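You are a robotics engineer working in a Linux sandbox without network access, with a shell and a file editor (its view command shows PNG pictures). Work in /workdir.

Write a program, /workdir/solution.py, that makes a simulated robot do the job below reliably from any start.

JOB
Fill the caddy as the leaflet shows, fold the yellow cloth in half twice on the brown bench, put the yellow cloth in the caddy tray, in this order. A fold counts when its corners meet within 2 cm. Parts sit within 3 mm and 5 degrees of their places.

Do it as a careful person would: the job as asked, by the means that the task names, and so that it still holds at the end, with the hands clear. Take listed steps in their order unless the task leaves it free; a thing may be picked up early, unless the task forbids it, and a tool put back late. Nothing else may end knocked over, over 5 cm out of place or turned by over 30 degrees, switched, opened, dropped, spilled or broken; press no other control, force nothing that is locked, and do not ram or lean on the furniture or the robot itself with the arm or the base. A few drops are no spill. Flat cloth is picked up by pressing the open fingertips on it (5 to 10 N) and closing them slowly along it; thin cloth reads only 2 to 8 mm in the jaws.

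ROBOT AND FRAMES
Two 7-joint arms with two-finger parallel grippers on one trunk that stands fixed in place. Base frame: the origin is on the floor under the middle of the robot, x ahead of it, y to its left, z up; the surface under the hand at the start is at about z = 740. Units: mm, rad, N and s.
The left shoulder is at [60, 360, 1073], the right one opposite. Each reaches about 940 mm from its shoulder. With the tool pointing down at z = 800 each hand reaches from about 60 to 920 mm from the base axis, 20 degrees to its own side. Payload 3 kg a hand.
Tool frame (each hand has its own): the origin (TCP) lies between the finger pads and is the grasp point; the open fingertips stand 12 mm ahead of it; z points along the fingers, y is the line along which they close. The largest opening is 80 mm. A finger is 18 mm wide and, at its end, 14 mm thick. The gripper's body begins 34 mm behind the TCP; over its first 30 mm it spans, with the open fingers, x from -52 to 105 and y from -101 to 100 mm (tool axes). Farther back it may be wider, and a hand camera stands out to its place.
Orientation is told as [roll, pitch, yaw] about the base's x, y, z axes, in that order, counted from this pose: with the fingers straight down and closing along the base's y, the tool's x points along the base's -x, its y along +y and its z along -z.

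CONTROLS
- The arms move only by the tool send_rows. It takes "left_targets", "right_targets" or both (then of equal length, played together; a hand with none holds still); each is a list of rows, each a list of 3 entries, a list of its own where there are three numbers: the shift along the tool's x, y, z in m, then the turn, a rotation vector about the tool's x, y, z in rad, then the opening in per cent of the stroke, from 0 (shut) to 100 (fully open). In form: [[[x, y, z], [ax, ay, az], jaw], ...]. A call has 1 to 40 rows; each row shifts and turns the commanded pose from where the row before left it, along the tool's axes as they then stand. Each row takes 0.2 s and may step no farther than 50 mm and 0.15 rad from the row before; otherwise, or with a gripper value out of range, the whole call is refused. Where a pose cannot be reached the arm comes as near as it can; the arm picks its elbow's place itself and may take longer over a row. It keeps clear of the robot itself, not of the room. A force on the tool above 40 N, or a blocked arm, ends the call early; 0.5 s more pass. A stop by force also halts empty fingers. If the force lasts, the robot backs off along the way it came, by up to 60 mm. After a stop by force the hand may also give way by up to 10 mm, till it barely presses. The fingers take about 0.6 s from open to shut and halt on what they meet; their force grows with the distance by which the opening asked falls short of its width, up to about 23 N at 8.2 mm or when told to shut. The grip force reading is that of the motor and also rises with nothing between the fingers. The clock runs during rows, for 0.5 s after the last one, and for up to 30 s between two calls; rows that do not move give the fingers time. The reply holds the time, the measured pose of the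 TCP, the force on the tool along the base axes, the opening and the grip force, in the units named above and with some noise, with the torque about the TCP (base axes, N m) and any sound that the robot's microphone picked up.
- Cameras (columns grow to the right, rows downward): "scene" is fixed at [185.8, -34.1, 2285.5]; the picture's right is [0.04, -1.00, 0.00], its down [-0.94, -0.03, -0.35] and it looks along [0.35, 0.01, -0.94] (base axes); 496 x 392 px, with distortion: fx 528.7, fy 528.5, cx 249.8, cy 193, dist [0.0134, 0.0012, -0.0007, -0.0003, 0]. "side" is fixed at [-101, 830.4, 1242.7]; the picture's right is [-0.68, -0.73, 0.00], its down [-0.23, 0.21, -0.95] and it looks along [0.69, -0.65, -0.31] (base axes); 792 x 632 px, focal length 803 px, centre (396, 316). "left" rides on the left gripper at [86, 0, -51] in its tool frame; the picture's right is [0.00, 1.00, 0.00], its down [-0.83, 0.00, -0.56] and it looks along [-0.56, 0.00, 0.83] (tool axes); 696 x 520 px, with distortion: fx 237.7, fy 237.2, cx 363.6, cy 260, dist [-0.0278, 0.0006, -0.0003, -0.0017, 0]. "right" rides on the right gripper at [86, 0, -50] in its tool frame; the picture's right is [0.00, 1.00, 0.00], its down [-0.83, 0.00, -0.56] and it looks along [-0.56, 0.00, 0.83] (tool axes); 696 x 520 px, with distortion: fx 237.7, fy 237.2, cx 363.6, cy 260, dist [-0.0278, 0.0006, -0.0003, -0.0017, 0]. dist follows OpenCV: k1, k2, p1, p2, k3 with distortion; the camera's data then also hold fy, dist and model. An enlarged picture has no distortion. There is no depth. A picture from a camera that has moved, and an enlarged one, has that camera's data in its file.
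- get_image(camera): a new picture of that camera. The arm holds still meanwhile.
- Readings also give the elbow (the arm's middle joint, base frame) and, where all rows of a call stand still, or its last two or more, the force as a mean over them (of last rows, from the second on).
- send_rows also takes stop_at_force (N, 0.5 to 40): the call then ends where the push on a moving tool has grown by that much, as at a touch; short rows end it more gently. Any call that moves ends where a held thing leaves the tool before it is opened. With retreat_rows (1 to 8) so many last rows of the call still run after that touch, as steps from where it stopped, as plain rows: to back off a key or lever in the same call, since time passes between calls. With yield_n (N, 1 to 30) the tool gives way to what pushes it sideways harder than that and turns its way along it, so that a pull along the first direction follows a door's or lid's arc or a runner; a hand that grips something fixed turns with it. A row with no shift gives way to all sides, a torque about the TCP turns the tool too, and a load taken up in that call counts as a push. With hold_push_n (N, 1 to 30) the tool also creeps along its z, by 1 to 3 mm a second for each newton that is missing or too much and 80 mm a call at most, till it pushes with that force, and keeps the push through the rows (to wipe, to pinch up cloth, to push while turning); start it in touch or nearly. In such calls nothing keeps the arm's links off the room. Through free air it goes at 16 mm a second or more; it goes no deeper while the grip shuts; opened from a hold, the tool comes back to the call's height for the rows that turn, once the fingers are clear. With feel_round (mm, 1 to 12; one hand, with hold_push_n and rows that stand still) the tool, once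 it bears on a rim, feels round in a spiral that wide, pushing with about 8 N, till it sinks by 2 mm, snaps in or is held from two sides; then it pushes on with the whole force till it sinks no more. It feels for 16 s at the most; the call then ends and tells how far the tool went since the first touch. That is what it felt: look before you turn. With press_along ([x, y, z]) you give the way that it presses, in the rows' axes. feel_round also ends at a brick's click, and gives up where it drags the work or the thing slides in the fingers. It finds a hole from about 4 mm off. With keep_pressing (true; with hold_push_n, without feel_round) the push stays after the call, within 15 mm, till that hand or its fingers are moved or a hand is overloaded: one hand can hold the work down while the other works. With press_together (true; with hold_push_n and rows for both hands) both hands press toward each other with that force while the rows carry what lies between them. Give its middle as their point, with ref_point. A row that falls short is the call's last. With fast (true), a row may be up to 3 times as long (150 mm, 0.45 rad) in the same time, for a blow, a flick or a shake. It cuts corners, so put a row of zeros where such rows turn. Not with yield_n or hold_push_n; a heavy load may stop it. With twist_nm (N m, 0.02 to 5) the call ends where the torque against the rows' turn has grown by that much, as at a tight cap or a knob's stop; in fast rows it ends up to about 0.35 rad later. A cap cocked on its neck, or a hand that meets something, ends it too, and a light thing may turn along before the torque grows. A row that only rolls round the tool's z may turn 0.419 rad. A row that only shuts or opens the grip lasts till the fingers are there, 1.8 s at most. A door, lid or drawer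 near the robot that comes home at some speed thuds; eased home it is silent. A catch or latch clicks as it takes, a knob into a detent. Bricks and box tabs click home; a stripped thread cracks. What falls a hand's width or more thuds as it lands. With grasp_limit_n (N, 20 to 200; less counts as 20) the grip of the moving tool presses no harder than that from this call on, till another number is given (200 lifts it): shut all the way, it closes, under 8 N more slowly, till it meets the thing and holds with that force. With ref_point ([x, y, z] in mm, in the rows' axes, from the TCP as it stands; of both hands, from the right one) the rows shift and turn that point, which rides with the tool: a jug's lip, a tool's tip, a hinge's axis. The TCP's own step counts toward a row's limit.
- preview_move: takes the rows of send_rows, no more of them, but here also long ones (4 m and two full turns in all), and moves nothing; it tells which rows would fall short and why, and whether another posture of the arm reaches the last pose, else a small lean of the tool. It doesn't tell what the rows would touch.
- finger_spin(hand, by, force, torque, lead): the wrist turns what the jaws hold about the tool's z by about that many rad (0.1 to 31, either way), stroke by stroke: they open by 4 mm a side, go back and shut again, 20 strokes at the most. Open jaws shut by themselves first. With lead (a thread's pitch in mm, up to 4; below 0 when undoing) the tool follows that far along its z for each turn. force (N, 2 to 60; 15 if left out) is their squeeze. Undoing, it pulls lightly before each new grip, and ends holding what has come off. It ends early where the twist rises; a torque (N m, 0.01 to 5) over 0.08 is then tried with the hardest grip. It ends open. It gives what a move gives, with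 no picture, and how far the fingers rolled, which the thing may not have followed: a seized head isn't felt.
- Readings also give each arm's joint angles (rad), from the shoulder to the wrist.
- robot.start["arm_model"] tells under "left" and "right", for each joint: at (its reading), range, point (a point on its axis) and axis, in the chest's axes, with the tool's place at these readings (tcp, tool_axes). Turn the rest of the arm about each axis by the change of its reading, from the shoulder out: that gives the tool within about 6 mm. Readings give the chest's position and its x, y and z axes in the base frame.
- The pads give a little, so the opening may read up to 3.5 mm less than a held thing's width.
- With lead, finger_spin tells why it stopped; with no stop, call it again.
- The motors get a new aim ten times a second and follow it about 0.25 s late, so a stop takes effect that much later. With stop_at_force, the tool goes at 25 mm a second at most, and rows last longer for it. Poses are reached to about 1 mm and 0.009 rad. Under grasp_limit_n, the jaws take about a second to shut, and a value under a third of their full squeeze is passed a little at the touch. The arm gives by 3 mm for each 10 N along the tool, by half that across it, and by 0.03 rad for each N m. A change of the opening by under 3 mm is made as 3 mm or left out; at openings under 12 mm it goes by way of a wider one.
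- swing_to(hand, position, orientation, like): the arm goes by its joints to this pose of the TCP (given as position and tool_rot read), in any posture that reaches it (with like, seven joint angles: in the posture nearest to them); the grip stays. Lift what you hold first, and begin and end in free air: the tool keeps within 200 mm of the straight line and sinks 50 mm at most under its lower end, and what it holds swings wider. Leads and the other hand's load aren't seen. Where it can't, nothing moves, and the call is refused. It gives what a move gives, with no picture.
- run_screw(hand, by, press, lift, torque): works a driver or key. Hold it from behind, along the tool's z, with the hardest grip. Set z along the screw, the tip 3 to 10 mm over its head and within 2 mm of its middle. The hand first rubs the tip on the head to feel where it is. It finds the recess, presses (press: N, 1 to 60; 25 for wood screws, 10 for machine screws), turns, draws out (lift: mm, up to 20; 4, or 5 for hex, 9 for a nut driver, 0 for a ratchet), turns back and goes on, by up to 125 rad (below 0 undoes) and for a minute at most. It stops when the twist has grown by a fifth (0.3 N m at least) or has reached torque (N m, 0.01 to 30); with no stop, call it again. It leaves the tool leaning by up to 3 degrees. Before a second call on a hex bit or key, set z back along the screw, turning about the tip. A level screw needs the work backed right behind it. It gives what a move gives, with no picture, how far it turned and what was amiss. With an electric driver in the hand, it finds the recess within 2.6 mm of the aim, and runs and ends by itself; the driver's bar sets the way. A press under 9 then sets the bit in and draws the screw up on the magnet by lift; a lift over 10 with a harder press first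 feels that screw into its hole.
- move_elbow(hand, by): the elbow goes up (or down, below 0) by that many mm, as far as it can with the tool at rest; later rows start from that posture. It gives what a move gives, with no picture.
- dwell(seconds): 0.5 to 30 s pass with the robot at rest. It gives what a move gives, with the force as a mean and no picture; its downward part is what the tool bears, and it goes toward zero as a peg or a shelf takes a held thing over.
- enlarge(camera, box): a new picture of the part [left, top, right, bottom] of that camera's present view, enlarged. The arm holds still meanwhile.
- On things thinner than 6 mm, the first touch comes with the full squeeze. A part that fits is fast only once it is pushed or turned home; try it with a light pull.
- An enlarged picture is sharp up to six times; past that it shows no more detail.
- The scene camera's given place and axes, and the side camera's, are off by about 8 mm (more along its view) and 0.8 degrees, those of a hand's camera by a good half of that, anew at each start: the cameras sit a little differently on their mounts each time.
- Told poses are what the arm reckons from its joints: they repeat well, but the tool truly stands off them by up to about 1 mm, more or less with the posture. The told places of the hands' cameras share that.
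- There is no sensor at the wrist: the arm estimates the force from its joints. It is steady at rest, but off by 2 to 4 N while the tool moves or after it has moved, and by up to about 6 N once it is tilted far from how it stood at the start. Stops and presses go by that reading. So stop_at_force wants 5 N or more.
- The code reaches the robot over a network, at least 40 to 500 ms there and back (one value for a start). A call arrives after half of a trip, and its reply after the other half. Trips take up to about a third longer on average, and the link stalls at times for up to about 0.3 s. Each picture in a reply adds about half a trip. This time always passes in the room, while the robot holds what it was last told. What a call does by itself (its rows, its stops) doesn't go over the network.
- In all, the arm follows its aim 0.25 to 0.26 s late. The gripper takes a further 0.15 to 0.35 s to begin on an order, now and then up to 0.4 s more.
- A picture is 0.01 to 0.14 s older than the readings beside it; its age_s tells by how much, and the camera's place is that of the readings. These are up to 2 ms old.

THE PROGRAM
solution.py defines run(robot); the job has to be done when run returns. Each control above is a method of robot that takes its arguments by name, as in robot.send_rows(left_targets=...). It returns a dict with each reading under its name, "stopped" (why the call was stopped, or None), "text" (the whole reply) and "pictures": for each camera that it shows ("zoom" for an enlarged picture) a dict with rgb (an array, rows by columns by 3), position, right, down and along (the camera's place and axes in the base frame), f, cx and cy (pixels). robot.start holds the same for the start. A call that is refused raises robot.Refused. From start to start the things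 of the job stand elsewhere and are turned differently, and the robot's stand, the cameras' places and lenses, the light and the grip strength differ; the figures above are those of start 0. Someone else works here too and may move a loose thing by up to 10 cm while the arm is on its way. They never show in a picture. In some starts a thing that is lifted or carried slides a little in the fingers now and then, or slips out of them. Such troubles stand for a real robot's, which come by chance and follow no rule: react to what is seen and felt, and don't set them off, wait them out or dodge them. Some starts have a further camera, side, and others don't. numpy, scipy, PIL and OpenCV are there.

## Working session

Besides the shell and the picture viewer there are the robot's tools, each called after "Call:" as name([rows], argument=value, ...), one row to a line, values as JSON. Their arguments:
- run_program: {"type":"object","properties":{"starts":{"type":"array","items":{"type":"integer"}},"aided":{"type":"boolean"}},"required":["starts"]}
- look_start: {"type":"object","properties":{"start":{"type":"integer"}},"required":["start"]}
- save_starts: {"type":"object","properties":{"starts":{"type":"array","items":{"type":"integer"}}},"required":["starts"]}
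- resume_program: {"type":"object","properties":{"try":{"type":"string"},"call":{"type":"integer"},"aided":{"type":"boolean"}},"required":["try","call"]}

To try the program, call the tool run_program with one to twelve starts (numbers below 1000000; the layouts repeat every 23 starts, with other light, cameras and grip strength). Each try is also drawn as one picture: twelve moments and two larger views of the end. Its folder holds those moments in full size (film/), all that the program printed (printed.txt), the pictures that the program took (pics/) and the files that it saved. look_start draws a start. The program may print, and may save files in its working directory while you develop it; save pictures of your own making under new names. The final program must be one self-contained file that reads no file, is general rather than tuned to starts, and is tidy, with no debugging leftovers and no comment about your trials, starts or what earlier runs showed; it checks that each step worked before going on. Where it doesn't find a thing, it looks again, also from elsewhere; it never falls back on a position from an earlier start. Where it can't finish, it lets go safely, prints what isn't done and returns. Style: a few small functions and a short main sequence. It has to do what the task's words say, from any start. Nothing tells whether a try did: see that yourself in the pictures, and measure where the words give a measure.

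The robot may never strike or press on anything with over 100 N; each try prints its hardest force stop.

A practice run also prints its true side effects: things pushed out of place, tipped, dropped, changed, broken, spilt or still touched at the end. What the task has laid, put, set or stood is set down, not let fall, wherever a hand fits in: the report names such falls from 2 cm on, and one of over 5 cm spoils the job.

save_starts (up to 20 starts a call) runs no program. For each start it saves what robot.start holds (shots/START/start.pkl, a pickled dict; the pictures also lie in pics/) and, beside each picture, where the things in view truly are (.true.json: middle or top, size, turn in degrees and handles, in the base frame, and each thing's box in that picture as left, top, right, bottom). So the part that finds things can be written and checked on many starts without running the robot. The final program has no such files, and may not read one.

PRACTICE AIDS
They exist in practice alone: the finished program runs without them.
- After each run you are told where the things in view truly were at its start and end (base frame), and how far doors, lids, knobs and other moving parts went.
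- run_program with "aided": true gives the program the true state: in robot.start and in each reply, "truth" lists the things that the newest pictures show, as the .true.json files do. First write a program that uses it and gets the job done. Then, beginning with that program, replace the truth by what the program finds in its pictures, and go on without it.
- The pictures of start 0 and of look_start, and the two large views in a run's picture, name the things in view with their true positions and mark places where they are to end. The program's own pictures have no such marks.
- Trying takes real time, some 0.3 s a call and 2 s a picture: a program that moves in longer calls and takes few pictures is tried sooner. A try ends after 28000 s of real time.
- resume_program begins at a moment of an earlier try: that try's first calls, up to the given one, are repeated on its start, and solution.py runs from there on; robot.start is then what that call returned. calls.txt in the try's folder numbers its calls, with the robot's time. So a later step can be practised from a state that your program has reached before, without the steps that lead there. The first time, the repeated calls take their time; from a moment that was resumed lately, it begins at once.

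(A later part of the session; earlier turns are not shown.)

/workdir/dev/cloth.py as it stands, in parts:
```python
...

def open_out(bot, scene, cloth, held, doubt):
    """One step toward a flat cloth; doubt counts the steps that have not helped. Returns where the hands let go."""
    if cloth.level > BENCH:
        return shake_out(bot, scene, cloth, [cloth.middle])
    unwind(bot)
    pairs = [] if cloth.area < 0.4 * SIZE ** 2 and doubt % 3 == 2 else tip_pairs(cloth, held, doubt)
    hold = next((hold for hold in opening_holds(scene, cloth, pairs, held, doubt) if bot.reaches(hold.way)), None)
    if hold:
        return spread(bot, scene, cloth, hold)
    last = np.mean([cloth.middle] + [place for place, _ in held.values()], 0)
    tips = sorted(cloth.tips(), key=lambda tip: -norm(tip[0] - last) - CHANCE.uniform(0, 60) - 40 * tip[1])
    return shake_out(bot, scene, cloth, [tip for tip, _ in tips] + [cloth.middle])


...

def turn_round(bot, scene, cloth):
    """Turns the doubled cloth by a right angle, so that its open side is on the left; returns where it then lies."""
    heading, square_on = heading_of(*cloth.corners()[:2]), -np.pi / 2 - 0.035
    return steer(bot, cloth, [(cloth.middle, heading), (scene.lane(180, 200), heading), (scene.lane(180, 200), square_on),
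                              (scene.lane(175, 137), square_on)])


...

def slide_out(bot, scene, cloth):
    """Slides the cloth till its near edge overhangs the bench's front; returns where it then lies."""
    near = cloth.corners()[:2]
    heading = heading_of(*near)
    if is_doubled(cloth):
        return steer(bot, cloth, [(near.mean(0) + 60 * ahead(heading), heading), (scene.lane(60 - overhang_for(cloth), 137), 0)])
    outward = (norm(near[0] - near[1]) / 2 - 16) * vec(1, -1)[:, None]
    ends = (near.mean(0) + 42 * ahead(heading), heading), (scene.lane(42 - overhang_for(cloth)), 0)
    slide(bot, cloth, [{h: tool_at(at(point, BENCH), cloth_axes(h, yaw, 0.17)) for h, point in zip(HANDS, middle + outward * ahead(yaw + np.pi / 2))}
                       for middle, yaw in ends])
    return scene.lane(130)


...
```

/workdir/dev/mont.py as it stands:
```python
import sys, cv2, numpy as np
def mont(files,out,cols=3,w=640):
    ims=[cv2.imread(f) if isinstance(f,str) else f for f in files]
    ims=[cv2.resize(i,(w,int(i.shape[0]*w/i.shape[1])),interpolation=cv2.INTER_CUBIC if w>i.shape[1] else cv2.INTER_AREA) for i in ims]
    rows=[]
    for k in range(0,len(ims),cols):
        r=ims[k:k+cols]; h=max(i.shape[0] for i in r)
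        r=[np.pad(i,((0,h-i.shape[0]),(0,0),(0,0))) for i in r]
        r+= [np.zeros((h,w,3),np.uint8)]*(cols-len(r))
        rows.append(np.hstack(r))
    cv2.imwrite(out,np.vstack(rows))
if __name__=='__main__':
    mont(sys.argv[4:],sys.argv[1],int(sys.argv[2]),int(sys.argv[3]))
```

Call:
run_program(starts=[80,81,82,83,84,85,86,88,89,90,91,92], aided=true)

```text
start 80: the program ran to its end; ended at 717 s after 412 calls; force stops 0; side effects: none; picture: runs/069_start80/film.png
truly, at the start (base frame, mm): door oil bottle middle [671.0, 570.0, 790.0], turned -112.0 degrees; round wax brush middle [740.0, 459.0, 800.0], turned -117.0 degrees; touch-up pen middle [815.0, 274.0, 796.0], turned -76.0 degrees; small wax tin middle [756.0, 542.0, 761.0], turned 43.0 degrees; filler stick middle [604.0, 452.0, 779.0], turned 12.0 degrees; lock graphite puffer middle [752.0, 323.0, 788.0], turned 53.0 degrees; yellow cloth middle [826.0, 71.0, 761.0], its own corners [[770.0, 47.0, 744.0], [864.0, -26.0, 762.0], [808.0, 36.0, 800.0], [810.0, 220.0, 741.0]], 22% lying open; brown bench top [871.0, 50.0, 740.0], turned -90.0 degrees; caddy tray top [790.0, -270.0, 748.0], turned -90.0 degrees; plywood caddy middle [730.0, -270.0, 762.0], turned -90.0 degrees
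truly, at the end (base frame, mm): door oil bottle middle [654.0, -229.0, 798.0], turned -175.0 degrees; round wax brush middle [654.0, -310.0, 808.0], turned -134.0 degrees; touch-up pen middle [654.0, -372.0, 804.0], turned -63.0 degrees; small wax tin middle [596.0, -186.0, 769.0], turned -9.0 degrees; filler stick middle [593.0, -275.0, 787.0], turned 2.0 degrees; lock graphite puffer middle [591.0, -356.0, 796.0], turned 12.0 degrees; yellow cloth middle [782.0, -279.0, 752.0], its own corners [[709.0, -351.0, 755.0], [708.0, -352.0, 752.0], [706.0, -352.0, 750.0], [705.0, -346.0, 749.0]], 26% lying open; brown bench top [871.0, 50.0, 740.0], turned -90.0 degrees; caddy tray top [790.0, -270.0, 748.0], turned -90.0 degrees; plywood caddy middle [730.0, -270.0, 762.0], turned -90.0 degrees

start 81: the program ran to its end; ended at 447 s after 260 calls; force stops 0; side effects: ck cloth on the floor; picture: runs/069_start81/film.png
truly, at the start (base frame, mm): door oil bottle middle [580.0, 206.0, 790.0], turned 114.0 degrees; round wax brush middle [640.0, 213.0, 800.0], turned -95.0 degrees; touch-up pen middle [682.0, 278.0, 796.0], turned -63.0 degrees; small wax tin middle [747.0, 190.0, 761.0], turned 97.0 degrees; filler stick middle [826.0, 345.0, 779.0], turned -176.0 degrees; lock graphite puffer middle [822.0, 207.0, 788.0], turned 142.0 degrees; yellow cloth middle [805.0, 23.0, 763.0], its own corners [[746.0, 23.0, 741.0], [790.0, -97.0, 741.0], [774.0, 8.0, 805.0], [857.0, 162.0, 741.0]], 22% lying open; brown bench top [871.0, -50.0, 740.0], turned -90.0 degrees; caddy tray top [790.0, -370.0, 748.0], turned -90.0 degrees; plywood caddy middle [730.0, -370.0, 762.0], turned -90.0 degrees
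truly, at the end (base frame, mm): door oil bottle middle [652.0, -330.0, 798.0], turned 69.0 degrees; round wax brush middle [654.0, -411.0, 808.0], turned -84.0 degrees; touch-up pen middle [655.0, -474.0, 804.0], turned -50.0 degrees; small wax tin middle [596.0, -286.0, 769.0], turned 60.0 degrees; filler stick middle [593.0, -375.0, 787.0], turned -168.0 degrees; lock graphite puffer middle [592.0, -456.0, 796.0], turned 119.0 degrees; yellow cloth middle [474.0, -604.0, 13.0], its own corners [[430.0, -672.0, 1.0], [476.0, -431.0, 1.0], [341.0, -587.0, 1.0], [495.0, -717.0, 10.0]], 39% lying open; brown bench top [871.0, -50.0, 740.0], turned -90.0 degrees; caddy tray top [790.0, -370.0, 748.0], turned -90.0 degrees; plywood caddy middle [730.0, -370.0, 762.0], turned -90.0 degrees
was not found")
<run_path>.Trouble: the cloth was not found

start 82: the program ran to its end; ended at 822 s after 433 calls; force stops 0; side effects: none; picture: runs/069_start82/film.png
truly, at the start (base frame, mm): door oil bottle middle [816.0, 440.0, 790.0], turned 172.0 degrees; round wax brush middle [861.0, 507.0, 800.0], turned -51.0 degrees; touch-up pen middle [744.0, 390.0, 796.0], turned -126.0 degrees; small wax tin middle [565.0, 453.0, 761.0], turned -119.0 degrees; filler stick middle [720.0, 521.0, 779.0], turned 25.0 degrees; lock graphite puffer middle [674.0, 582.0, 788.0], turned -133.0 degrees; yellow cloth middle [722.0, 199.0, 766.0], its own corners [[676.0, 191.0, 747.0], [703.0, 76.0, 741.0], [670.0, 160.0, 741.0], [735.0, 334.0, 741.0]], 18% lying open; brown bench top [871.0, 150.0, 740.0], turned -90.0 degrees; caddy tray top [790.0, -170.0, 748.0], turned -90.0 degrees
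truly, at the end (base frame, mm): door oil bottle middle [653.0, -130.0, 798.0], turned 136.0 degrees; round wax brush middle [655.0, -210.0, 808.0], turned -115.0 degrees; touch-up pen middle [655.0, -274.0, 804.0], turned -129.0 degrees; small wax tin middle [596.0, -85.0, 769.0], turned -169.0 degrees; filler stick middle [592.0, -175.0, 787.0], turned -54.0 degrees; lock graphite puffer middle [591.0, -254.0, 796.0], turned -171.0 degrees; yellow cloth middle [784.0, -180.0, 753.0], its own corners [[718.0, -256.0, 755.0], [710.0, -254.0, 749.0], [716.0, -256.0, 750.0], [712.0, -256.0, 751.0]], 26% lying open; brown bench top [871.0, 150.0, 740.0], turned -90.0 degrees; caddy tray top [790.0, -170.0, 748.0], turned -90.0 degrees; plywood caddy middle [730.0, -170.0, 762.0], turned -90.0 degrees

start 83: the program ran to its end; ended at 908 s after 435 calls; force stops 0; side effects: none; picture: runs/069_start83/film.png
truly, at the start (base frame, mm): door oil bottle middle [688.0, 123.0, 790.0], turned -47.0 degrees; round wax brush middle [815.0, 254.0, 800.0], turned -75.0 degrees; touch-up pen middle [625.0, 250.0, 796.0], turned -126.0 degrees; small wax tin middle [649.0, 434.0, 761.0], turned -164.0 degrees; filler stick middle [744.0, 197.0, 779.0], turned 146.0 degrees; lock graphite puffer middle [947.0, 333.0, 788.0], turned 168.0 degrees; yellow cloth middle [810.0, 0.0, 763.0], its own corners [[760.0, 15.0, 741.0], [781.0, -98.0, 741.0], [766.0, -8.0, 788.0], [823.0, 125.0, 741.0]], 20% lying open; brown bench top [871.0, -50.0, 740.0], turned -90.0 degrees; caddy tray top [790.0, -370.0, 748.0], turned -90.0 degrees; plywood caddy middle [730.0, -370.0, 762.0], turned -90.0 degrees
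truly, at the end (base frame, mm): door oil bottle middle [654.0, -330.0, 798.0], turned -82.0 degrees; round wax brush middle [655.0, -410.0, 808.0], turned -77.0 degrees; touch-up pen middle [656.0, -474.0, 804.0], turned -104.0 degrees; small wax tin middle [596.0, -285.0, 769.0], turned 138.0 degrees; filler stick middle [593.0, -375.0, 787.0], turned 115.0 degrees; lock graphite puffer middle [592.0, -455.0, 796.0], turned 135.0 degrees; yellow cloth middle [778.0, -377.0, 752.0], its own corners [[705.0, -447.0, 749.0], [711.0, -458.0, 751.0], [705.0, -452.0, 752.0], [707.0, -451.0, 753.0]], 28% lying open; brown bench top [871.0, -50.0, 740.0], turned -90.0 degrees; caddy tray top [790.0, -370.0, 748.0], turned -90.0 degrees; plywood caddy middle [730.0, -370.0, 762.0], turned -90.0 degrees

start 84: the program ran to its end; ended at 1303 s after 631 calls; force stops 0; side effects: none; picture: runs/069_start84/film.png
truly, at the start (base frame, mm): door oil bottle middle [751.0, 535.0, 790.0], turned -33.0 degrees; round wax brush middle [701.0, 457.0, 800.0], turned -58.0 degrees; touch-up pen middle [832.0, 325.0, 796.0], turned -97.0 degrees; small wax tin middle [835.0, 401.0, 761.0], turned -174.0 degrees; filler stick middle [702.0, 299.0, 779.0], turned 119.0 degrees; lock graphite puffer middle [603.0, 422.0, 788.0], turned -23.0 degrees; yellow cloth middle [792.0, 101.0, 762.0], its own corners [[739.0, 96.0, 747.0], [760.0, -27.0, 741.0], [739.0, 74.0, 778.0], [770.0, 215.0, 741.0]], 22% lying open; brown bench top [871.0, 50.0, 740.0], turned -90.0 degrees; caddy tray top [790.0, -270.0, 748.0], turned -90.0 degrees
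truly, at the end (base frame, mm): door oil bottle middle [653.0, -230.0, 798.0], turned -103.0 degrees; round wax brush middle [655.0, -310.0, 808.0], turned -75.0 degrees; touch-up pen middle [655.0, -373.0, 804.0], turned -88.0 degrees; small wax tin middle [594.0, -184.0, 769.0], turned 135.0 degrees; filler stick middle [592.0, -274.0, 787.0], turned 125.0 degrees; lock graphite puffer middle [592.0, -354.0, 796.0], turned -71.0 degrees; yellow cloth middle [614.0, 17.0, 745.0], its own corners [[544.0, 89.0, 741.0], [529.0, 71.0, 745.0], [531.0, 84.0, 743.0], [532.0, 82.0, 741.0]], 27% lying open; brown bench top [871.0, 50.0, 740.0], turned -90.0 degrees; caddy tray top [790.0, -270.0, 748.0], turned -90.0 degrees; plywood caddy middle [730.0, -270.0, 762.0], turned -90.0 degrees
t
    raise Exception("out of time")
Exception: out of time

start 85: the program ran to its end; ended at 1068 s after 489 calls; force stops 0; side effects: none; picture: runs/069_start85/film.png
truly, at the start (base frame, mm): door oil bottle middle [628.0, 163.0, 790.0], turned -49.0 degrees; round wax brush middle [688.0, 315.0, 800.0], turned -87.0 degrees; touch-up pen middle [577.0, 240.0, 796.0], turned -128.0 degrees; small wax tin middle [674.0, 444.0, 761.0], turned -62.0 degrees; filler stick middle [834.0, 347.0, 779.0], turned -80.0 degrees; lock graphite puffer middle [887.0, 232.0, 788.0], turned -124.0 degrees; yellow cloth middle [695.0, 4.0, 761.0], its own corners [[649.0, 16.0, 741.0], [654.0, -103.0, 745.0], [647.0, 14.0, 781.0], [762.0, 127.0, 741.0]], 22% lying open; brown bench top [871.0, -50.0, 740.0], turned -90.0 degrees; caddy tray top [790.0, -370.0, 748.0], turned -90.0 degrees; plywood caddy middle [730.0, -370.0, 762.0], turned -90.0 degrees
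truly, at the end (base frame, mm): door oil bottle middle [653.0, -331.0, 798.0], turned -139.0 degrees; round wax brush middle [655.0, -411.0, 808.0], turned -87.0 degrees; touch-up pen middle [654.0, -474.0, 804.0], turned -108.0 degrees; small wax tin middle [595.0, -286.0, 769.0], turned -120.0 degrees; filler stick middle [592.0, -374.0, 787.0], turned -124.0 degrees; lock graphite puffer middle [591.0, -456.0, 796.0], turned -148.0 degrees; yellow cloth middle [780.0, -378.0, 753.0], its own corners [[711.0, -451.0, 753.0], [702.0, -448.0, 749.0], [706.0, -452.0, 750.0], [707.0, -452.0, 751.0]], 25% lying open; brown bench top [871.0, -50.0, 740.0], turned -90.0 degrees; caddy tray top [790.0, -370.0, 748.0], turned -90.0 degrees; plywood caddy middle [730.0, -370.0, 762.0], turned -90.0 degrees

start 86: the program ran to its end; ended at 675 s after 388 calls; force stops 0; side effects: none; picture: runs/069_start86/film.png
truly, at the start (base frame, mm): door oil bottle middle [656.0, 343.0, 790.0], turned 177.0 degrees; round wax brush middle [775.0, 303.0, 800.0], turned -95.0 degrees; touch-up pen middle [831.0, 265.0, 796.0], turned -99.0 degrees; small wax tin middle [605.0, 482.0, 761.0], turned -32.0 degrees; filler stick middle [658.0, 190.0, 779.0], turned 37.0 degrees; lock graphite puffer middle [755.0, 372.0, 788.0], turned 153.0 degrees; yellow cloth middle [718.0, 75.0, 764.0], its own corners [[668.0, 64.0, 741.0], [692.0, -48.0, 741.0], [684.0, 62.0, 806.0], [768.0, 203.0, 741.0]], 20% lying open; brown bench top [871.0, 50.0, 740.0], turned -90.0 degrees; caddy tray top [790.0, -270.0, 748.0], turned -90.0 degrees; plywood caddy middle [730.0, -270.0, 762.0], turned -90.0 degrees
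truly, at the end (base frame, mm): door oil bottle middle [653.0, -230.0, 798.0], turned 133.0 degrees; round wax brush middle [656.0, -310.0, 808.0], turned -94.0 degrees; touch-up pen middle [656.0, -372.0, 804.0], turned -87.0 degrees; small wax tin middle [595.0, -185.0, 769.0], turned -91.0 degrees; filler stick middle [592.0, -275.0, 787.0], turned 23.0 degrees; lock graphite puffer middle [591.0, -356.0, 796.0], turned -141.0 degrees; yellow cloth middle [777.0, -275.0, 752.0], its own corners [[708.0, -347.0, 757.0], [704.0, -350.0, 753.0], [705.0, -349.0, 750.0], [701.0, -347.0, 749.0]], 28% lying open; brown bench top [871.0, 50.0, 740.0], turned -90.0 degrees; caddy tray top [790.0, -270.0, 748.0], turned -90.0 degrees; plywood caddy middle [730.0, -270.0, 762.0], turned -90.0 degrees

start 88: the program ran to its end; ended at 837 s after 371 calls; force stops 0; side effects: none; picture: runs/069_start88/film.png
truly, at the start (base frame, mm): door oil bottle middle [831.0, 237.0, 790.0], turned 115.0 degrees; round wax brush middle [792.0, 361.0, 800.0], turned -80.0 degrees; touch-up pen middle [709.0, 292.0, 796.0], turned -56.0 degrees; small wax tin middle [873.0, 365.0, 761.0], turned -159.0 degrees; filler stick middle [622.0, 168.0, 779.0], turned 96.0 degrees; lock graphite puffer middle [725.0, 355.0, 788.0], turned 108.0 degrees; yellow cloth middle [811.0, 60.0, 761.0], its own corners [[758.0, 71.0, 741.0], [786.0, -53.0, 741.0], [802.0, 21.0, 790.0], [858.0, 211.0, 741.0]], 27% lying open; brown bench top [871.0, 0.0, 740.0], turned -90.0 degrees; caddy tray top [790.0, -320.0, 748.0], turned -90.0 degrees; plywood caddy middle [730.0, -320.0, 762.0], turned -90.0 degrees
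truly, at the end (base frame, mm): door oil bottle middle [652.0, -280.0, 798.0], turned 46.0 degrees; round wax brush middle [656.0, -360.0, 808.0], turned -94.0 degrees; touch-up pen middle [655.0, -423.0, 804.0], turned -80.0 degrees; small wax tin middle [595.0, -235.0, 769.0], turned -177.0 degrees; filler stick middle [592.0, -325.0, 787.0], turned 56.0 degrees; lock graphite puffer middle [591.0, -406.0, 796.0], turned 71.0 degrees; yellow cloth middle [773.0, -323.0, 755.0], its own corners [[710.0, -404.0, 754.0], [712.0, -405.0, 749.0], [709.0, -401.0, 749.0], [708.0, -396.0, 769.0]], 26% lying open; brown bench top [871.0, 0.0, 740.0], turned -90.0 degrees; caddy tray top [790.0, -320.0, 748.0], turned -90.0 degrees; plywood caddy middle [730.0, -320.0, 762.0], turned -90.0 degrees

start 89: the program ran to its end; ended at 876 s after 494 calls; force stops 0; side effects: none; picture: runs/069_start89/film.png
truly, at the start (base frame, mm): door oil bottle middle [668.0, 224.0, 790.0], turned 37.0 degrees; round wax brush middle [819.0, 240.0, 800.0], turned -74.0 degrees; touch-up pen middle [620.0, 95.0, 796.0], turned -89.0 degrees; small wax tin middle [778.0, 328.0, 761.0], turned -58.0 degrees; filler stick middle [557.0, 246.0, 779.0], turned 5.0 degrees; lock graphite puffer middle [918.0, 139.0, 788.0], turned 166.0 degrees; yellow cloth middle [776.0, -45.0, 765.0], its own corners [[730.0, -50.0, 741.0], [805.0, -153.0, 741.0], [735.0, -80.0, 798.0], [777.0, 100.0, 755.0]], 22% lying open; brown bench top [871.0, -150.0, 740.0], turned -90.0 degrees; caddy tray top [790.0, -470.0, 748.0], turned -90.0 degrees; plywood caddy middle [730.0, -470.0, 762.0], turned -90.0 degrees
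truly, at the end (base frame, mm): door oil bottle middle [653.0, -430.0, 798.0], turned -15.0 degrees; round wax brush middle [656.0, -509.0, 808.0], turned 178.0 degrees; touch-up pen middle [655.0, -573.0, 804.0], turned -178.0 degrees; small wax tin middle [595.0, -385.0, 769.0], turned -144.0 degrees; filler stick middle [591.0, -475.0, 787.0], turned 76.0 degrees; lock graphite puffer middle [592.0, -556.0, 796.0], turned 150.0 degrees; yellow cloth middle [774.0, -470.0, 756.0], its own corners [[713.0, -552.0, 752.0], [717.0, -549.0, 758.0], [711.0, -546.0, 749.0], [713.0, -553.0, 750.0]], 25% lying open; brown bench top [871.0, -150.0, 740.0], turned -90.0 degrees; caddy tray top [790.0, -470.0, 748.0], turned -90.0 degrees; plywood caddy middle [730.0, -470.0, 762.0], turned -90.0 degrees

start 90: the program ran to its end; ended at 660 s after 331 calls; force stops 0; side effects: none; picture: runs/069_start90/film.png
truly, at the start (base frame, mm): door oil bottle middle [630.0, 335.0, 790.0], turned -153.0 degrees; round wax brush middle [889.0, 409.0, 800.0], turned -55.0 degrees; touch-up pen middle [598.0, 237.0, 796.0], turned -53.0 degrees; small wax tin middle [633.0, 456.0, 761.0], turned 56.0 degrees; filler stick middle [829.0, 500.0, 779.0], turned -72.0 degrees; lock graphite puffer middle [577.0, 182.0, 788.0], turned -62.0 degrees; yellow cloth middle [762.0, 162.0, 765.0], its own corners [[719.0, 179.0, 741.0], [722.0, 49.0, 741.0], [711.0, 163.0, 803.0], [842.0, 287.0, 749.0]], 21% lying open; brown bench top [871.0, 50.0, 740.0], turned -90.0 degrees; caddy tray top [790.0, -270.0, 748.0], turned -90.0 degrees; plywood caddy middle [730.0, -270.0, 762.0], turned -90.0 degrees; leaflet middle [1060.0, -72.0, 873.0], turned -86.0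 degrees
truly, at the end (base frame, mm): door oil bottle middle [654.0, -231.0, 798.0], turned -145.0 degrees; round wax brush middle [654.0, -309.0, 808.0], turned -66.0 degrees; touch-up pen middle [655.0, -374.0, 804.0], turned -32.0 degrees; small wax tin middle [595.0, -185.0, 769.0], turned 1.0 degrees; filler stick middle [593.0, -275.0, 787.0], turned -82.0 degrees; lock graphite puffer middle [592.0, -355.0, 796.0], turned -80.0 degrees; yellow cloth middle [779.0, -280.0, 753.0], its own corners [[705.0, -352.0, 752.0], [707.0, -354.0, 749.0], [707.0, -353.0, 751.0], [713.0, -354.0, 752.0]], 27% lying open; brown bench top [871.0, 50.0, 740.0], turned -90.0 degrees; caddy tray top [790.0, -270.0, 748.0], turned -90.0 degrees; plywood caddy middle [730.0, -270.0, 762.0], turned -90.0 degrees

start 91: the program ran to its end; ended at 901 s after 448 calls; force stops 0; side effects: none; picture: runs/069_start91/film.png
truly, at the start (base frame, mm): door oil bottle middle [857.0, 320.0, 790.0], turned 163.0 degrees; round wax brush middle [669.0, 414.0, 800.0], turned -70.0 degrees; touch-up pen middle [728.0, 329.0, 796.0], turned -118.0 degrees; small wax tin middle [724.0, 541.0, 761.0], turned 94.0 degrees; filler stick middle [576.0, 241.0, 779.0], turned 105.0 degrees; lock graphite puffer middle [795.0, 526.0, 788.0], turned -88.0 degrees; yellow cloth middle [773.0, 58.0, 766.0], its own corners [[725.0, 67.0, 741.0], [738.0, -61.0, 741.0], [714.0, 34.0, 775.0], [806.0, 196.0, 741.0]], 21% lying open; brown bench top [871.0, 50.0, 740.0], turned -90.0 degrees; caddy tray top [790.0, -270.0, 748.0], turned -90.0 degrees; plywood caddy middle [730.0, -270.0, 762.0], turned -90.0 degrees
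truly, at the end (base frame, mm): door oil bottle middle [653.0, -231.0, 798.0], turned 92.0 degrees; round wax brush middle [655.0, -309.0, 808.0], turned -62.0 degrees; touch-up pen middle [655.0, -374.0, 804.0], turned -109.0 degrees; small wax tin middle [595.0, -186.0, 769.0], turned 43.0 degrees; filler stick middle [592.0, -276.0, 787.0], turned 65.0 degrees; lock graphite puffer middle [591.0, -354.0, 796.0], turned -141.0 degrees; yellow cloth middle [779.0, -281.0, 752.0], its own corners [[711.0, -355.0, 755.0], [705.0, -354.0, 749.0], [708.0, -354.0, 751.0], [708.0, -357.0, 752.0]], 27% lying open; brown bench top [871.0, 50.0, 740.0], turned -90.0 degrees; caddy tray top [790.0, -270.0, 748.0], turned -90.0 degrees; plywood caddy middle [730.0, -270.0, 762.0], turned -90.0 degrees

start 92: the program ran to its end; ended at 1153 s after 474 calls; force stops 0; side effects: none; picture: runs/069_start92/film.png
truly, at the start (base frame, mm): door oil bottle middle [622.0, 206.0, 790.0], turned 21.0 degrees; round wax brush middle [637.0, 292.0, 800.0], turned -100.0 degrees; touch-up pen middle [712.0, 299.0, 796.0], turned -69.0 degrees; small wax tin middle [884.0, 330.0, 761.0], turned 20.0 degrees; filler stick middle [684.0, 346.0, 779.0], turned 173.0 degrees; lock graphite puffer middle [798.0, 405.0, 788.0], turned -1.0 degrees; yellow cloth middle [791.0, 4.0, 765.0], its own corners [[752.0, -11.0, 741.0], [830.0, -107.0, 746.0], [752.0, -44.0, 779.0], [753.0, 143.0, 741.0]], 20% lying open; brown bench top [871.0, 0.0, 740.0], turned -90.0 degrees; caddy tray top [790.0, -320.0, 748.0], turned -90.0 degrees; plywood caddy middle [730.0, -320.0, 762.0], turned -90.0 degrees
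truly, at the end (base frame, mm): door oil bottle middle [653.0, -281.0, 798.0], turned -16.0 degrees; round wax brush middle [655.0, -360.0, 808.0], turned -108.0 degrees; touch-up pen middle [655.0, -424.0, 804.0], turned -22.0 degrees; small wax tin middle [594.0, -235.0, 769.0], turned -26.0 degrees; filler stick middle [592.0, -325.0, 787.0], turned 114.0 degrees; lock graphite puffer middle [592.0, -405.0, 796.0], turned -27.0 degrees; yellow cloth middle [777.0, -321.0, 756.0], its own corners [[711.0, -398.0, 752.0], [713.0, -391.0, 757.0], [709.0, -392.0, 749.0], [711.0, -398.0, 750.0]], 25% lying open; brown bench top [871.0, 0.0, 740.0], turned -90.0 degrees; caddy tray top [790.0, -320.0, 748.0], turned -90.0 degrees; plywood caddy middle [730.0, -320.0, 762.0], turned -90.0 degrees
```

```bash
cd /workdir; for s in 80 81 82 83 84 85 86 88 89 90 91 92; do echo "== $s"; grep 'STATE\|TROUBLE\|CLOSE\|TRAY\|FILLED\|real\|UNWIND\|REFUSED' runs/069_start$s/log.txt | sed -e 's/^\[[0-9]* c\([0-9]*\)\] /\1:/' -e 's/STATE //' -e 's/\[\[.*//' -e 's/HALF/H/; s/MISS/M/; s/open_out/oo/; s/slide_out/so/; s/turn_round/tr/' | cut -c1-60 | tr '\n' '|' | cut -c1-1500; echo; done
```

```text
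== 80
26:TROUBLE the left hand did not get there: stopped in row 2|29:TROUBLE TRUE [660.0, 66.0, 790.0] tilt 0 z [740.0, 840.0]|50:TROUBLE the right hand did not get there: stopped in row |53:TROUBLE TRUE [659.0, -17.0, 790.0] tilt 0 z [740.0, 840.0|151:UNWIND right [-1.29  0.77  1.22  2.15 -0.41  0.61 -1.09]|232:FILLED 561|233:UNWIND right [-2.48  0.52  2.16  2.38 -0.48  1.12 -0.04]|237:None oo 0 0 H 178 M 252 |253:0 oo 0 0 H 202 M 281 |270:0 oo 0 0 H 251 M 342 |287:0 so 0 0 H 238 M 384 |296:0 fold 1 0 H 297 M 405 |315:UNWIND right [-2.32  0.68  2.04  2.37 -0.64  1.2   0.09]|319:1 tr 0 0 H 6 M 318 |328:1 so 1 0 H 5 M 315 |336:1 fold 2 0 H 6 M 318 |355:UNWIND right [-2.4   0.61  2.09  2.38 -0.57  1.16  0.04]|361:CLOSE 10.9 H 8 M 11 |361:2 so 0 0 H 8 M 11 |369:2 stow 1 0 H 8 M 11 |382:TRAY 0.257 [89.06 86.93] H 6 M 7 |384:CLOSE 3.6 H 6 M 7 |384:2 None 2 0 H 6 M 7 |384:real 1353|

== 81
72:UNWIND right [-1.49  0.9   1.25  2.11 -0.47  0.64 -1.08]|108:TROUBLE the left hand did not get there: stopped in row |111:TROUBLE TRUE [677.0, 44.0, 779.0] tilt 0 z [740.0, 818.0|175:FILLED 470|176:UNWIND right [-1.83  0.37  1.28  2.16 -2.85 -0.57  1.86]|180:None oo 0 0 H 175 M 268 |196:0 oo 0 0 H 224 M 279 |212:0 oo 0 0 H 183 M 264 |241:real 896|

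== 82
166:FILLED 481|167:UNWIND right [-2.74  0.41  2.37  2.41 -0.32  1.05 -0.16]|171:None oo 0 0 H 155 M 260 |187:0 oo 0 0 H 222 M 278 |203:0 so 0 0 H 231 M 387 |212:0 fold 1 0 H 220 M 382 |231:UNWIND right [-2.31  0.71  2.05  2.37 -0.67  1.23  0.12]|235:1 tr 0 0 H 9 M 317 |244:1 so 1 0 H 9 M 314 |252:1 fold 2 0 H 7 M 315 |271:UNWIND right [-2.32  0.68  2.04  2.37 -0.64  1.21  0.09]|277:CLOSE 20.8 H 13 M 20 |277:2 oo 0 0 H 13 M 20 |294:0 oo 0 0 H 227 M 391 |310:0 so 0 0 H 236 M 393 |316:UNWIND right [-2.41  0.59  2.1   2.38 -0.55  1.15  0.02]|320:0 fold 1 0 H 238 M 395 |339:UNWIND right [-2.31  0.7   2.03  2.37 -0.66  1.22  0.11]|343:1 tr 0 0 H 10 M 316 |352:1 so 1 0 H 9 M 314 |360:1 fold 2 0 H 9 M 318 |379:UNWIND right [-2.34  0.68  2.05  2.38 -0.64  1.21  0.09]|385:CLOSE 15.7 H 6 M 15 |385:2 so 0 0 H 6 M 15 |393:2 stow 1 0 H 7 M 16 |406:TRAY 0.253 [93.26 87.27] H 3 M 8 |408:CLOSE 9.6 H 3 M 8 |408:2 None 2 0 H 3 M 8 |408:real 1764|

== 83
88:UNWIND right [-1.38  0.78  1.18  2.04 -0.34  0.74 -1.31]|142:UNWIND right [-2.37  0.64  2.07  2.38 -0.6   1.18  0.06]|161:FILLED 454|162:UNWIND right [-2.36  0.64  2.07  2.37 -0.6   1.18  0.06]|166:None oo 0 0 H 127 M 227 |182:0 oo 0 0 H 116 M 251 |190:TROUBLE the pinch did not take [51.7, 52.3] TRUE |194:0 oo 0 0 H 112 M 241 |210:0 oo 0 1 H 94 M 279 |226:0 oo 0 0 H 265 M 308 |242:0 oo 0 0 H 248 M 394 |258:0 oo 0 0 H 149 M 295 |274:0 oo 0 1 H 141 M 263 |274:UNWIND left [ 1.35  0.76 -1.2   1.42  0.71  1.43  0.15]|292:0 oo 0 2 H 150 M 333 |308:0 so 0 3 H 236 M 396 |317:0 fold 1 3 H 238 M 397 |339:1 tr 0 3 H 5 M 318 |348:1 so 1 3 H 6 M 318 |356:1 fold 2 3 H 6 M 318 |380:CLOSE 14.7 H 6 M 15 |380:2 so 0 3 H 6 M 15 |388:2 stow 1 3 H 4 M 14 |401:TRAY 0.259 [94.98 85.98] H 8 M 13 |403:CLOSE 8.7 H 8 M 13 |403:2 None 2 3 H 8 M 13 |403:real 2001|

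== 84
104:UNWIND right [-1.32  0.86  1.26  2.12 -0.55  0.68 -1.  ]|176:FILLED 465|177:UNWIND right [-2.35  0.66  2.06  2.38 -0.62  1.19  0.07]|181:None oo 0 0 H 123 M 242 |198:0 oo 0 0 H 202 M 303 |214:0 so 0 0 H 235 M 398 |223:0 fold 1 0 H 234 M 395 |242:UNWIND right [-2.31  0.7   2.04  2.37 -0.66  1.22  0.1 ]|246:1 tr 0 0 H 8 M 317 |255:1 so 1 0 H 9 M 314 |263:1 fold 2 0 H 9 M 317 |287:CLOSE 17.8 H 8 M 17 |287:2 oo 0 0 H 8 M 17 |300:UNWIND right [-1.67 -0.71  1.11  2.36  0.67  1.23 -0.94]|304:0 oo 0 0 H 182 M 283 |320:0 oo 0 0 H 222 M 308 |336:0 oo 0 1 H 234 M 364 |352:0 oo 0 0 H 241 M 391 |352:UNWIND left [ 1.37  0.58 -1.22  1.67  0.56  1.3   0.04]|370:0 oo 0 0 H 240 M 351 |386:0 oo 0 1 H 249 M 402 |402:0 so 0 2 H 236 M 381 |411:0 fold 1 2 H 238 M 382 |430:UNWIND right [-2.31  0.7   2.04  2.37 -0.66  1.22  0.1 ]|434:1 tr 0 2 H 7 M 314 |443:1 so 1 2 H 8 M 312 |451:1 fold 2 2 H 8 M 315 |470:UNWIND right [-2.35  0.65  2.06  2.38 -0.62  1.19  0.07]|476:CLOSE 18.9 H 14 M 18 |476:2 oo 0 2 H 14 M 18 |483:TROUBLE a hand did not get there: None [2.5, 2.2] TRUE |489:0 oo 0 0 H 172 M 362 |506:0 oo 0 0 H 242 M 334 |522:0 so 0 0 H 237 M 391 |531:0 fold 1 0 H 237 M 392 |550:UNWIND right [-2.31  0.69  2.04  2.37 -0.66  1.22  0.11]|554:1 tr 0 0 H 11 M 318 |563:1 so 1 0 H 11 M 314 |571:1 fold 2 0 H 10 M 317 |595:CLOSE 24.9 H 14 M 23 |595:2 oo 0 0 H 14 M 23 |595:real 2648|

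== 85
154:UNWIND right [-1.67 -0.73  1.71  2.4   1.37  0.64 -0.91]|190:FILLED 523|191:UNWIND right [-1.82  0.37  1.27  2.15 -2.85 -0.57  1.86]|195:None oo 0 0 H 158 M 254 |211:0 oo 0 0 H 160 M 262 |227:0 oo 0 0 H 251 M 385 |243:0 so 0 0 H 230 M 346 |252:0 fold 1 0 H 220 M 351 |274:1 tr 0 0 H 11 M 317 |283:1 so 1 0 H 10 M 318 |291:1 fold 2 0 H 12 M 318 |315:CLOSE 18.4 H 14 M 19 |315:2 oo 0 0 H 14 M 19 |332:0 oo 0 0 H 273 M 351 |345:UNWIND right [-1.7  -0.77  1.13  2.38  0.73  1.25 -0.98]|349:0 oo 0 0 H 314 M 364 |365:0 so 0 0 H 238 M 398 |374:0 fold 1 0 H 238 M 396 |396:1 tr 0 0 H 7 M 319 |405:1 so 1 0 H 7 M 316 |413:1 fold 2 0 H 8 M 320 |437:CLOSE 14.7 H 8 M 14 |437:2 so 0 0 H 8 M 14 |445:2 stow 1 0 H 7 M 14 |458:TRAY 0.252 [95.82 82.98] H 6 M 9 |460:CLOSE 5.4 H 6 M 9 |460:2 None 2 0 H 6 M 9 |460:real 2159|

== 86
103:UNWIND right [-1.33  0.9   1.29  2.11 -0.6   0.7  -0.96]|157:TROUBLE the left hand did not get there: stopped in row |160:TROUBLE TRUE [677.0, 246.0, 752.0] tilt 90 z [736.0, 768|192:UNWIND left [ 1.87  0.93 -1.29  2.35  2.29  0.24 -1.23]|212:FILLED 582|216:None oo 0 0 H 163 M 262 |233:0 oo 0 0 H 109 M 326 |249:0 oo 0 0 H 183 M 350 |265:0 so 0 0 H 236 M 394 |274:0 fold 1 0 H 238 M 394 |293:UNWIND right [-2.32  0.68  2.04  2.37 -0.64  1.21  0.1 ]|297:1 tr 0 0 H 8 M 317 |306:1 so 1 0 H 9 M 313 |314:1 fold 2 0 H 9 M 315 |338:CLOSE 8.5 H 7 M 9 |338:2 so 0 0 H 7 M 9 |346:2 stow 1 0 H 7 M 9 |359:TRAY 0.256 [97.65 81.25] H 4 M 7 |361:CLOSE 7.7 H 4 M 7 |361:2 None 2 0 H 4 M 7 |361:real 1380|

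== 88
139:UNWIND right [-1.64 -0.54  1.78  2.41  1.19  0.49 -0.84]|175:FILLED 553|176:UNWIND right [-2.33  0.69  2.05  2.38 -0.65  1.21  0.1 ]|180:None oo 0 0 H 172 M 274 |197:0 oo 0 0 H 240 M 309 |214:0 oo 0 0 H 240 M 327 |221:TROUBLE the cloth slipped out [0.0, 2.4] TRUE |228:0 oo 0 0 H 165 M 304 |244:0 so 0 1 H 237 M 373 |253:0 fold 1 1 H 235 M 378 |256:TROUBLE the cloth has been moved [80.0, 79.7] TRUE |260:0 fold 2 1 H 235 M 378 |282:1 tr 0 1 H 6 M 313 |291:1 so 1 1 H 7 M 311 |299:1 fold 2 1 H 7 M 314 |323:CLOSE 9.1 H 4 M 6 |323:2 so 0 1 H 4 M 6 |331:2 stow 1 1 H 5 M 9 |344:TRAY 0.242 [95.97 83.98] H 5 M 10 |346:CLOSE 15.0 H 5 M 10 |346:2 None 2 1 H 5 M 10 |346:real 1559|

== 89
97:TROUBLE the left hand did not get there: stopped in row 1|100:TROUBLE TRUE [736.0, 265.0, 761.0] tilt 0 z [740.0, 783.|121:TROUBLE the left hand did not get there: stopped in row |125:TROUBLE TRUE [744.0, 275.0, 761.0] tilt 0 z [740.0, 783.|194:TROUBLE the right hand did not get there: stopped in row|197:TROUBLE TRUE [679.0, 94.0, 754.0] tilt 89 z [735.0, 774.|246:UNWIND right [-0.33  1.16  1.15  1.74 -0.48  0.39 -0.9 ]|300:FILLED 797|301:UNWIND right [-2.45  0.57  2.13  2.39 -0.53  1.14  0.  ]|305:None oo 0 0 H 157 M 255 |321:0 oo 0 0 H 237 M 336 |329:TROUBLE the pinch did not take [51.9, 51.9] TRUE |333:0 oo 0 0 H 224 M 322 |341:TROUBLE the pinch did not take [51.9, 52.2] TRUE |345:0 oo 0 1 H 222 M 321 |361:0 so 0 0 H 237 M 398 |370:0 fold 1 0 H 239 M 397 |392:1 tr 0 0 H 9 M 319 |401:1 so 1 0 H 9 M 319 |409:1 fold 2 0 H 9 M 317 |428:UNWIND right [-2.39  0.63  2.09  2.38 -0.59  1.18  0.05]|434:CLOSE 13.7 H 9 M 13 |434:2 so 0 0 H 9 M 13 |442:2 stow 1 0 H 9 M 13 |455:TRAY 0.235 [91.96 81.98] H 6 M 7 |457:CLOSE 6.4 H 6 M 7 |457:2 None 2 0 H 6 M 7 |457:real 1659|

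== 90
142:FILLED 428|143:UNWIND right [-2.71  0.42  2.35  2.41 -0.34  1.06 -0.14]|147:None oo 0 0 H 164 M 267 |147:UNWIND left [ 2.78 -0.74 -2.16  1.28 -0.61  1.43  0.58]|165:0 oo 0 0 H 260 M 274 |181:0 oo 0 0 H 217 M 356 |197:0 oo 0 0 H 264 M 327 |213:0 so 0 0 H 279 M 409 |222:0 fold 1 0 H 244 M 392 |241:UNWIND right [-2.31  0.69  2.04  2.36 -0.65  1.22  0.1 ]|245:1 tr 0 0 H 10 M 314 |254:1 so 1 0 H 9 M 311 |262:1 fold 2 0 H 9 M 313 |286:CLOSE 7.4 H 8 M 10 |286:2 so 0 0 H 8 M 10 |294:2 stow 1 0 H 9 M 11 |307:TRAY 0.254 [96.96 85.72] H 6 M 8 |309:CLOSE 8.7 H 6 M 8 |309:2 None 2 0 H 6 M 8 |309:real 1432|

== 91
103:UNWIND right [-1.32  0.84  1.26  2.13 -0.53  0.66 -1.02]|157:UNWIND left [ 0.43  0.36  0.06  2.19  1.15 -0.12 -1.03]|177:FILLED 484|178:UNWIND right [-1.37  0.11  0.9   2.16 -2.68 -0.58  2.06]|183:None oo 0 0 H 152 M 266 |200:0 oo 0 0 H 201 M 375 |216:0 so 0 0 H 235 M 394 |225:0 fold 1 0 H 236 M 397 |244:UNWIND right [-2.31  0.73  2.04  2.37 -0.68  1.23  0.13]|248:1 tr 0 0 H 16 M 319 |257:1 so 1 0 H 17 M 317 |265:1 fold 2 0 H 17 M 319 |284:UNWIND right [-2.36  0.64  2.06  2.37 -0.6   1.18  0.05]|290:CLOSE 33.0 H 15 M 33 |290:2 oo 0 0 H 15 M 33 |307:0 oo 0 0 H 189 M 292 |324:0 so 0 0 H 255 M 395 |333:0 fold 1 0 H 255 M 398 |352:UNWIND right [-2.34  0.68  2.06  2.38 -0.64  1.19  0.09]|356:1 tr 0 0 H 8 M 318 |365:1 so 1 0 H 8 M 315 |373:1 fold 2 0 H 7 M 318 |392:UNWIND right [-2.36  0.66  2.06  2.38 -0.61  1.19  0.07]|398:CLOSE 16.8 H 8 M 16 |398:2 so 0 0 H 8 M 16 |406:2 stow 1 0 H 7 M 16 |419:TRAY 0.256 [95.88 86.86] H 3 M 6 |421:CLOSE 4.4 H 3 M 6 |421:2 None 2 0 H 3 M 6 |421:real 1746|

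== 92
69:UNWIND right [-2.51  0.52  2.18  2.39 -0.47  1.11 -0.05]|141:UNWIND right [-1.64 -0.55  1.78  2.41  1.23  0.49 -0.86]|177:FILLED 575|178:UNWIND right [-1.68  0.18  1.19  2.15 -2.81 -0.58  2.06]|182:None oo 0 0 H 154 M 262 |199:0 oo 0 0 H 229 M 314 |215:0 oo 0 0 H 191 M 310 |231:0 oo 0 1 H 216 M 308 |247:0 oo 0 2 H 232 M 343 |247:UNWIND left [ 1.33  0.61 -1.13  1.57  0.56  1.32  0.13]|265:0 oo 0 0 H 229 M 362 |281:0 so 0 0 H 234 M 387 |290:0 so 1 0 H 236 M 385 |299:0 so 2 0 H 237 M 385 |308:0 so 3 0 H 237 M 385 |317:0 so 4 0 H 238 M 385 |326:0 so 5 0 H 235 M 384 |335:0 oo 6 0 H 235 M 385 |351:0 so 0 0 H 197 M 360 |360:0 fold 1 0 H 198 M 362 |382:1 tr 0 0 H 9 M 316 |391:1 so 1 0 H 9 M 312 |399:1 fold 2 0 H 9 M 318 |423:CLOSE 12.6 H 9 M 13 |423:2 so 0 0 H 9 M 13 |431:2 stow 1 0 H 8 M 12 |444:TRAY 0.229 [82.93 84.04] H 4 M 7 |446:CLOSE 8.9 H 4 M 7 |446:2 None 2 0 H 4 M 7 |446:real 2239|
```

```bash
cd /workdir; sh dev/lg.sh 069_start81 212 245 230; cat dev/lg.sh dev/lv.py | head -40; sed -n '236,262p' runs/069_start81/calls.txt | cut -c1-200
```

```text
c212] SEEN 0.45 True TRUE [[649 -17 741] [818 -57 741] [585 33 741] [832 125 776]]
c212]
c212] STATE 0 open_out 0 0 HALF 183 MISS 264 [[649 -17 741] [818 -57 741] [585 33 741] [832 125 776]]
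c212] pairs [((1.31) (587.0) (35.0) (814.0) (-131.0)) ((1.08) (587.0) (35.0) (757.0) (-101.0)) ((1.01) (861.0) (143.0) (814.0) (-131.0)) ((0.93) (861.0) (143.0) (587.0) (35.0))]
c212] flap r 0
c212] hold {'left': (([631. 49.]) 54 (0.13)) 'right': (([796. -79.]) 99 (-0.08))}
c213] AT 631 49 0.59 0.81 796 -79 -0.15 0.99
c214] still 1.0 965
c217] pinched [2.4 3.6] TRUE [[650 -24 741] [811 -72 756] [599 55 741] [839 172 751]]
c219] stretched 231 [2.4 3.6] TRUE [[605 4 956] [593 -127 1055] [574 155 1045] [630 43 843]]
c221] laid [2.4 3.6] TRUE [[668 -21 745] [768 -138 755] [748 138 747] [552 -1 741]]
c241] Traceback (most recent call last):
c241] real 896
# sh dev/lg.sh RUN from to [width]
awk -v a=$2 -v b=$3 '{match($0,/ c[0-9]+\]/); c=substr($0,RSTART+2,RLENGTH-3)+0; if(c>=a&&c<=b)print}' /workdir/runs/$1/log.txt | grep -v "\] near\|^ " | sed -e 's/^\[[0-9]* //' -e 's/  */ /g' -e 's/, / /g' -e 's/ open [0-9].*//' | cut -c1-${4:-200}
import pickle,sys,cv2,numpy as np
sys.path.insert(0,'/workdir/dev')
from mont import mont
def load(run):
    V=pickle.load(open(f'/workdir/runs/{run}/views.pkl','rb'))
    for v in V: v['pic']['rgb']=cv2.imdecode(v['pic']['rgb'],1)
    return V
if __name__=='__main__':
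    ims=[]
    for a in sys.argv[3:]:
        run,cs=a.split(':'); V={v['call']:v for v in load(run)}
        for c in (cs.split(',') if cs!='all' else V):
            im=V[int(c)]['pic']['rgb'][...,::-1].copy(); cv2.putText(im,f"{run.split('_')[1]} c{c}",(5,22),0,.8,(0,0,255),2); ims.append(im)
    mont(ims,'/workdir/dev/m.png',int(sys.argv[1]),int(sys.argv[2]))
236 404.4 s send_rows
237 409.8 s send_rows
238 412.2 s send_rows
239 414.9 s send_rows
240 420.1 s send_rows
241 421.4 s send_rows
242 422.6 s send_rows
243 424.0 s send_rows
244 428.4 s send_rows
245 432.3 s send_rows
246 432.4 s get_image
247 433.8 s send_rows
248 433.9 s get_image
249 435.4 s send_rows
250 435.5 s get_image
251 436.9 s send_rows
252 437.0 s get_image
253 439.6 s send_rows
254 439.8 s get_image
255 442.4 s send_rows
256 442.5 s get_image
257 444.7 s send_rows
258 444.8 s get_image
259 447.2 s send_rows
260 447.3 s get_image
```

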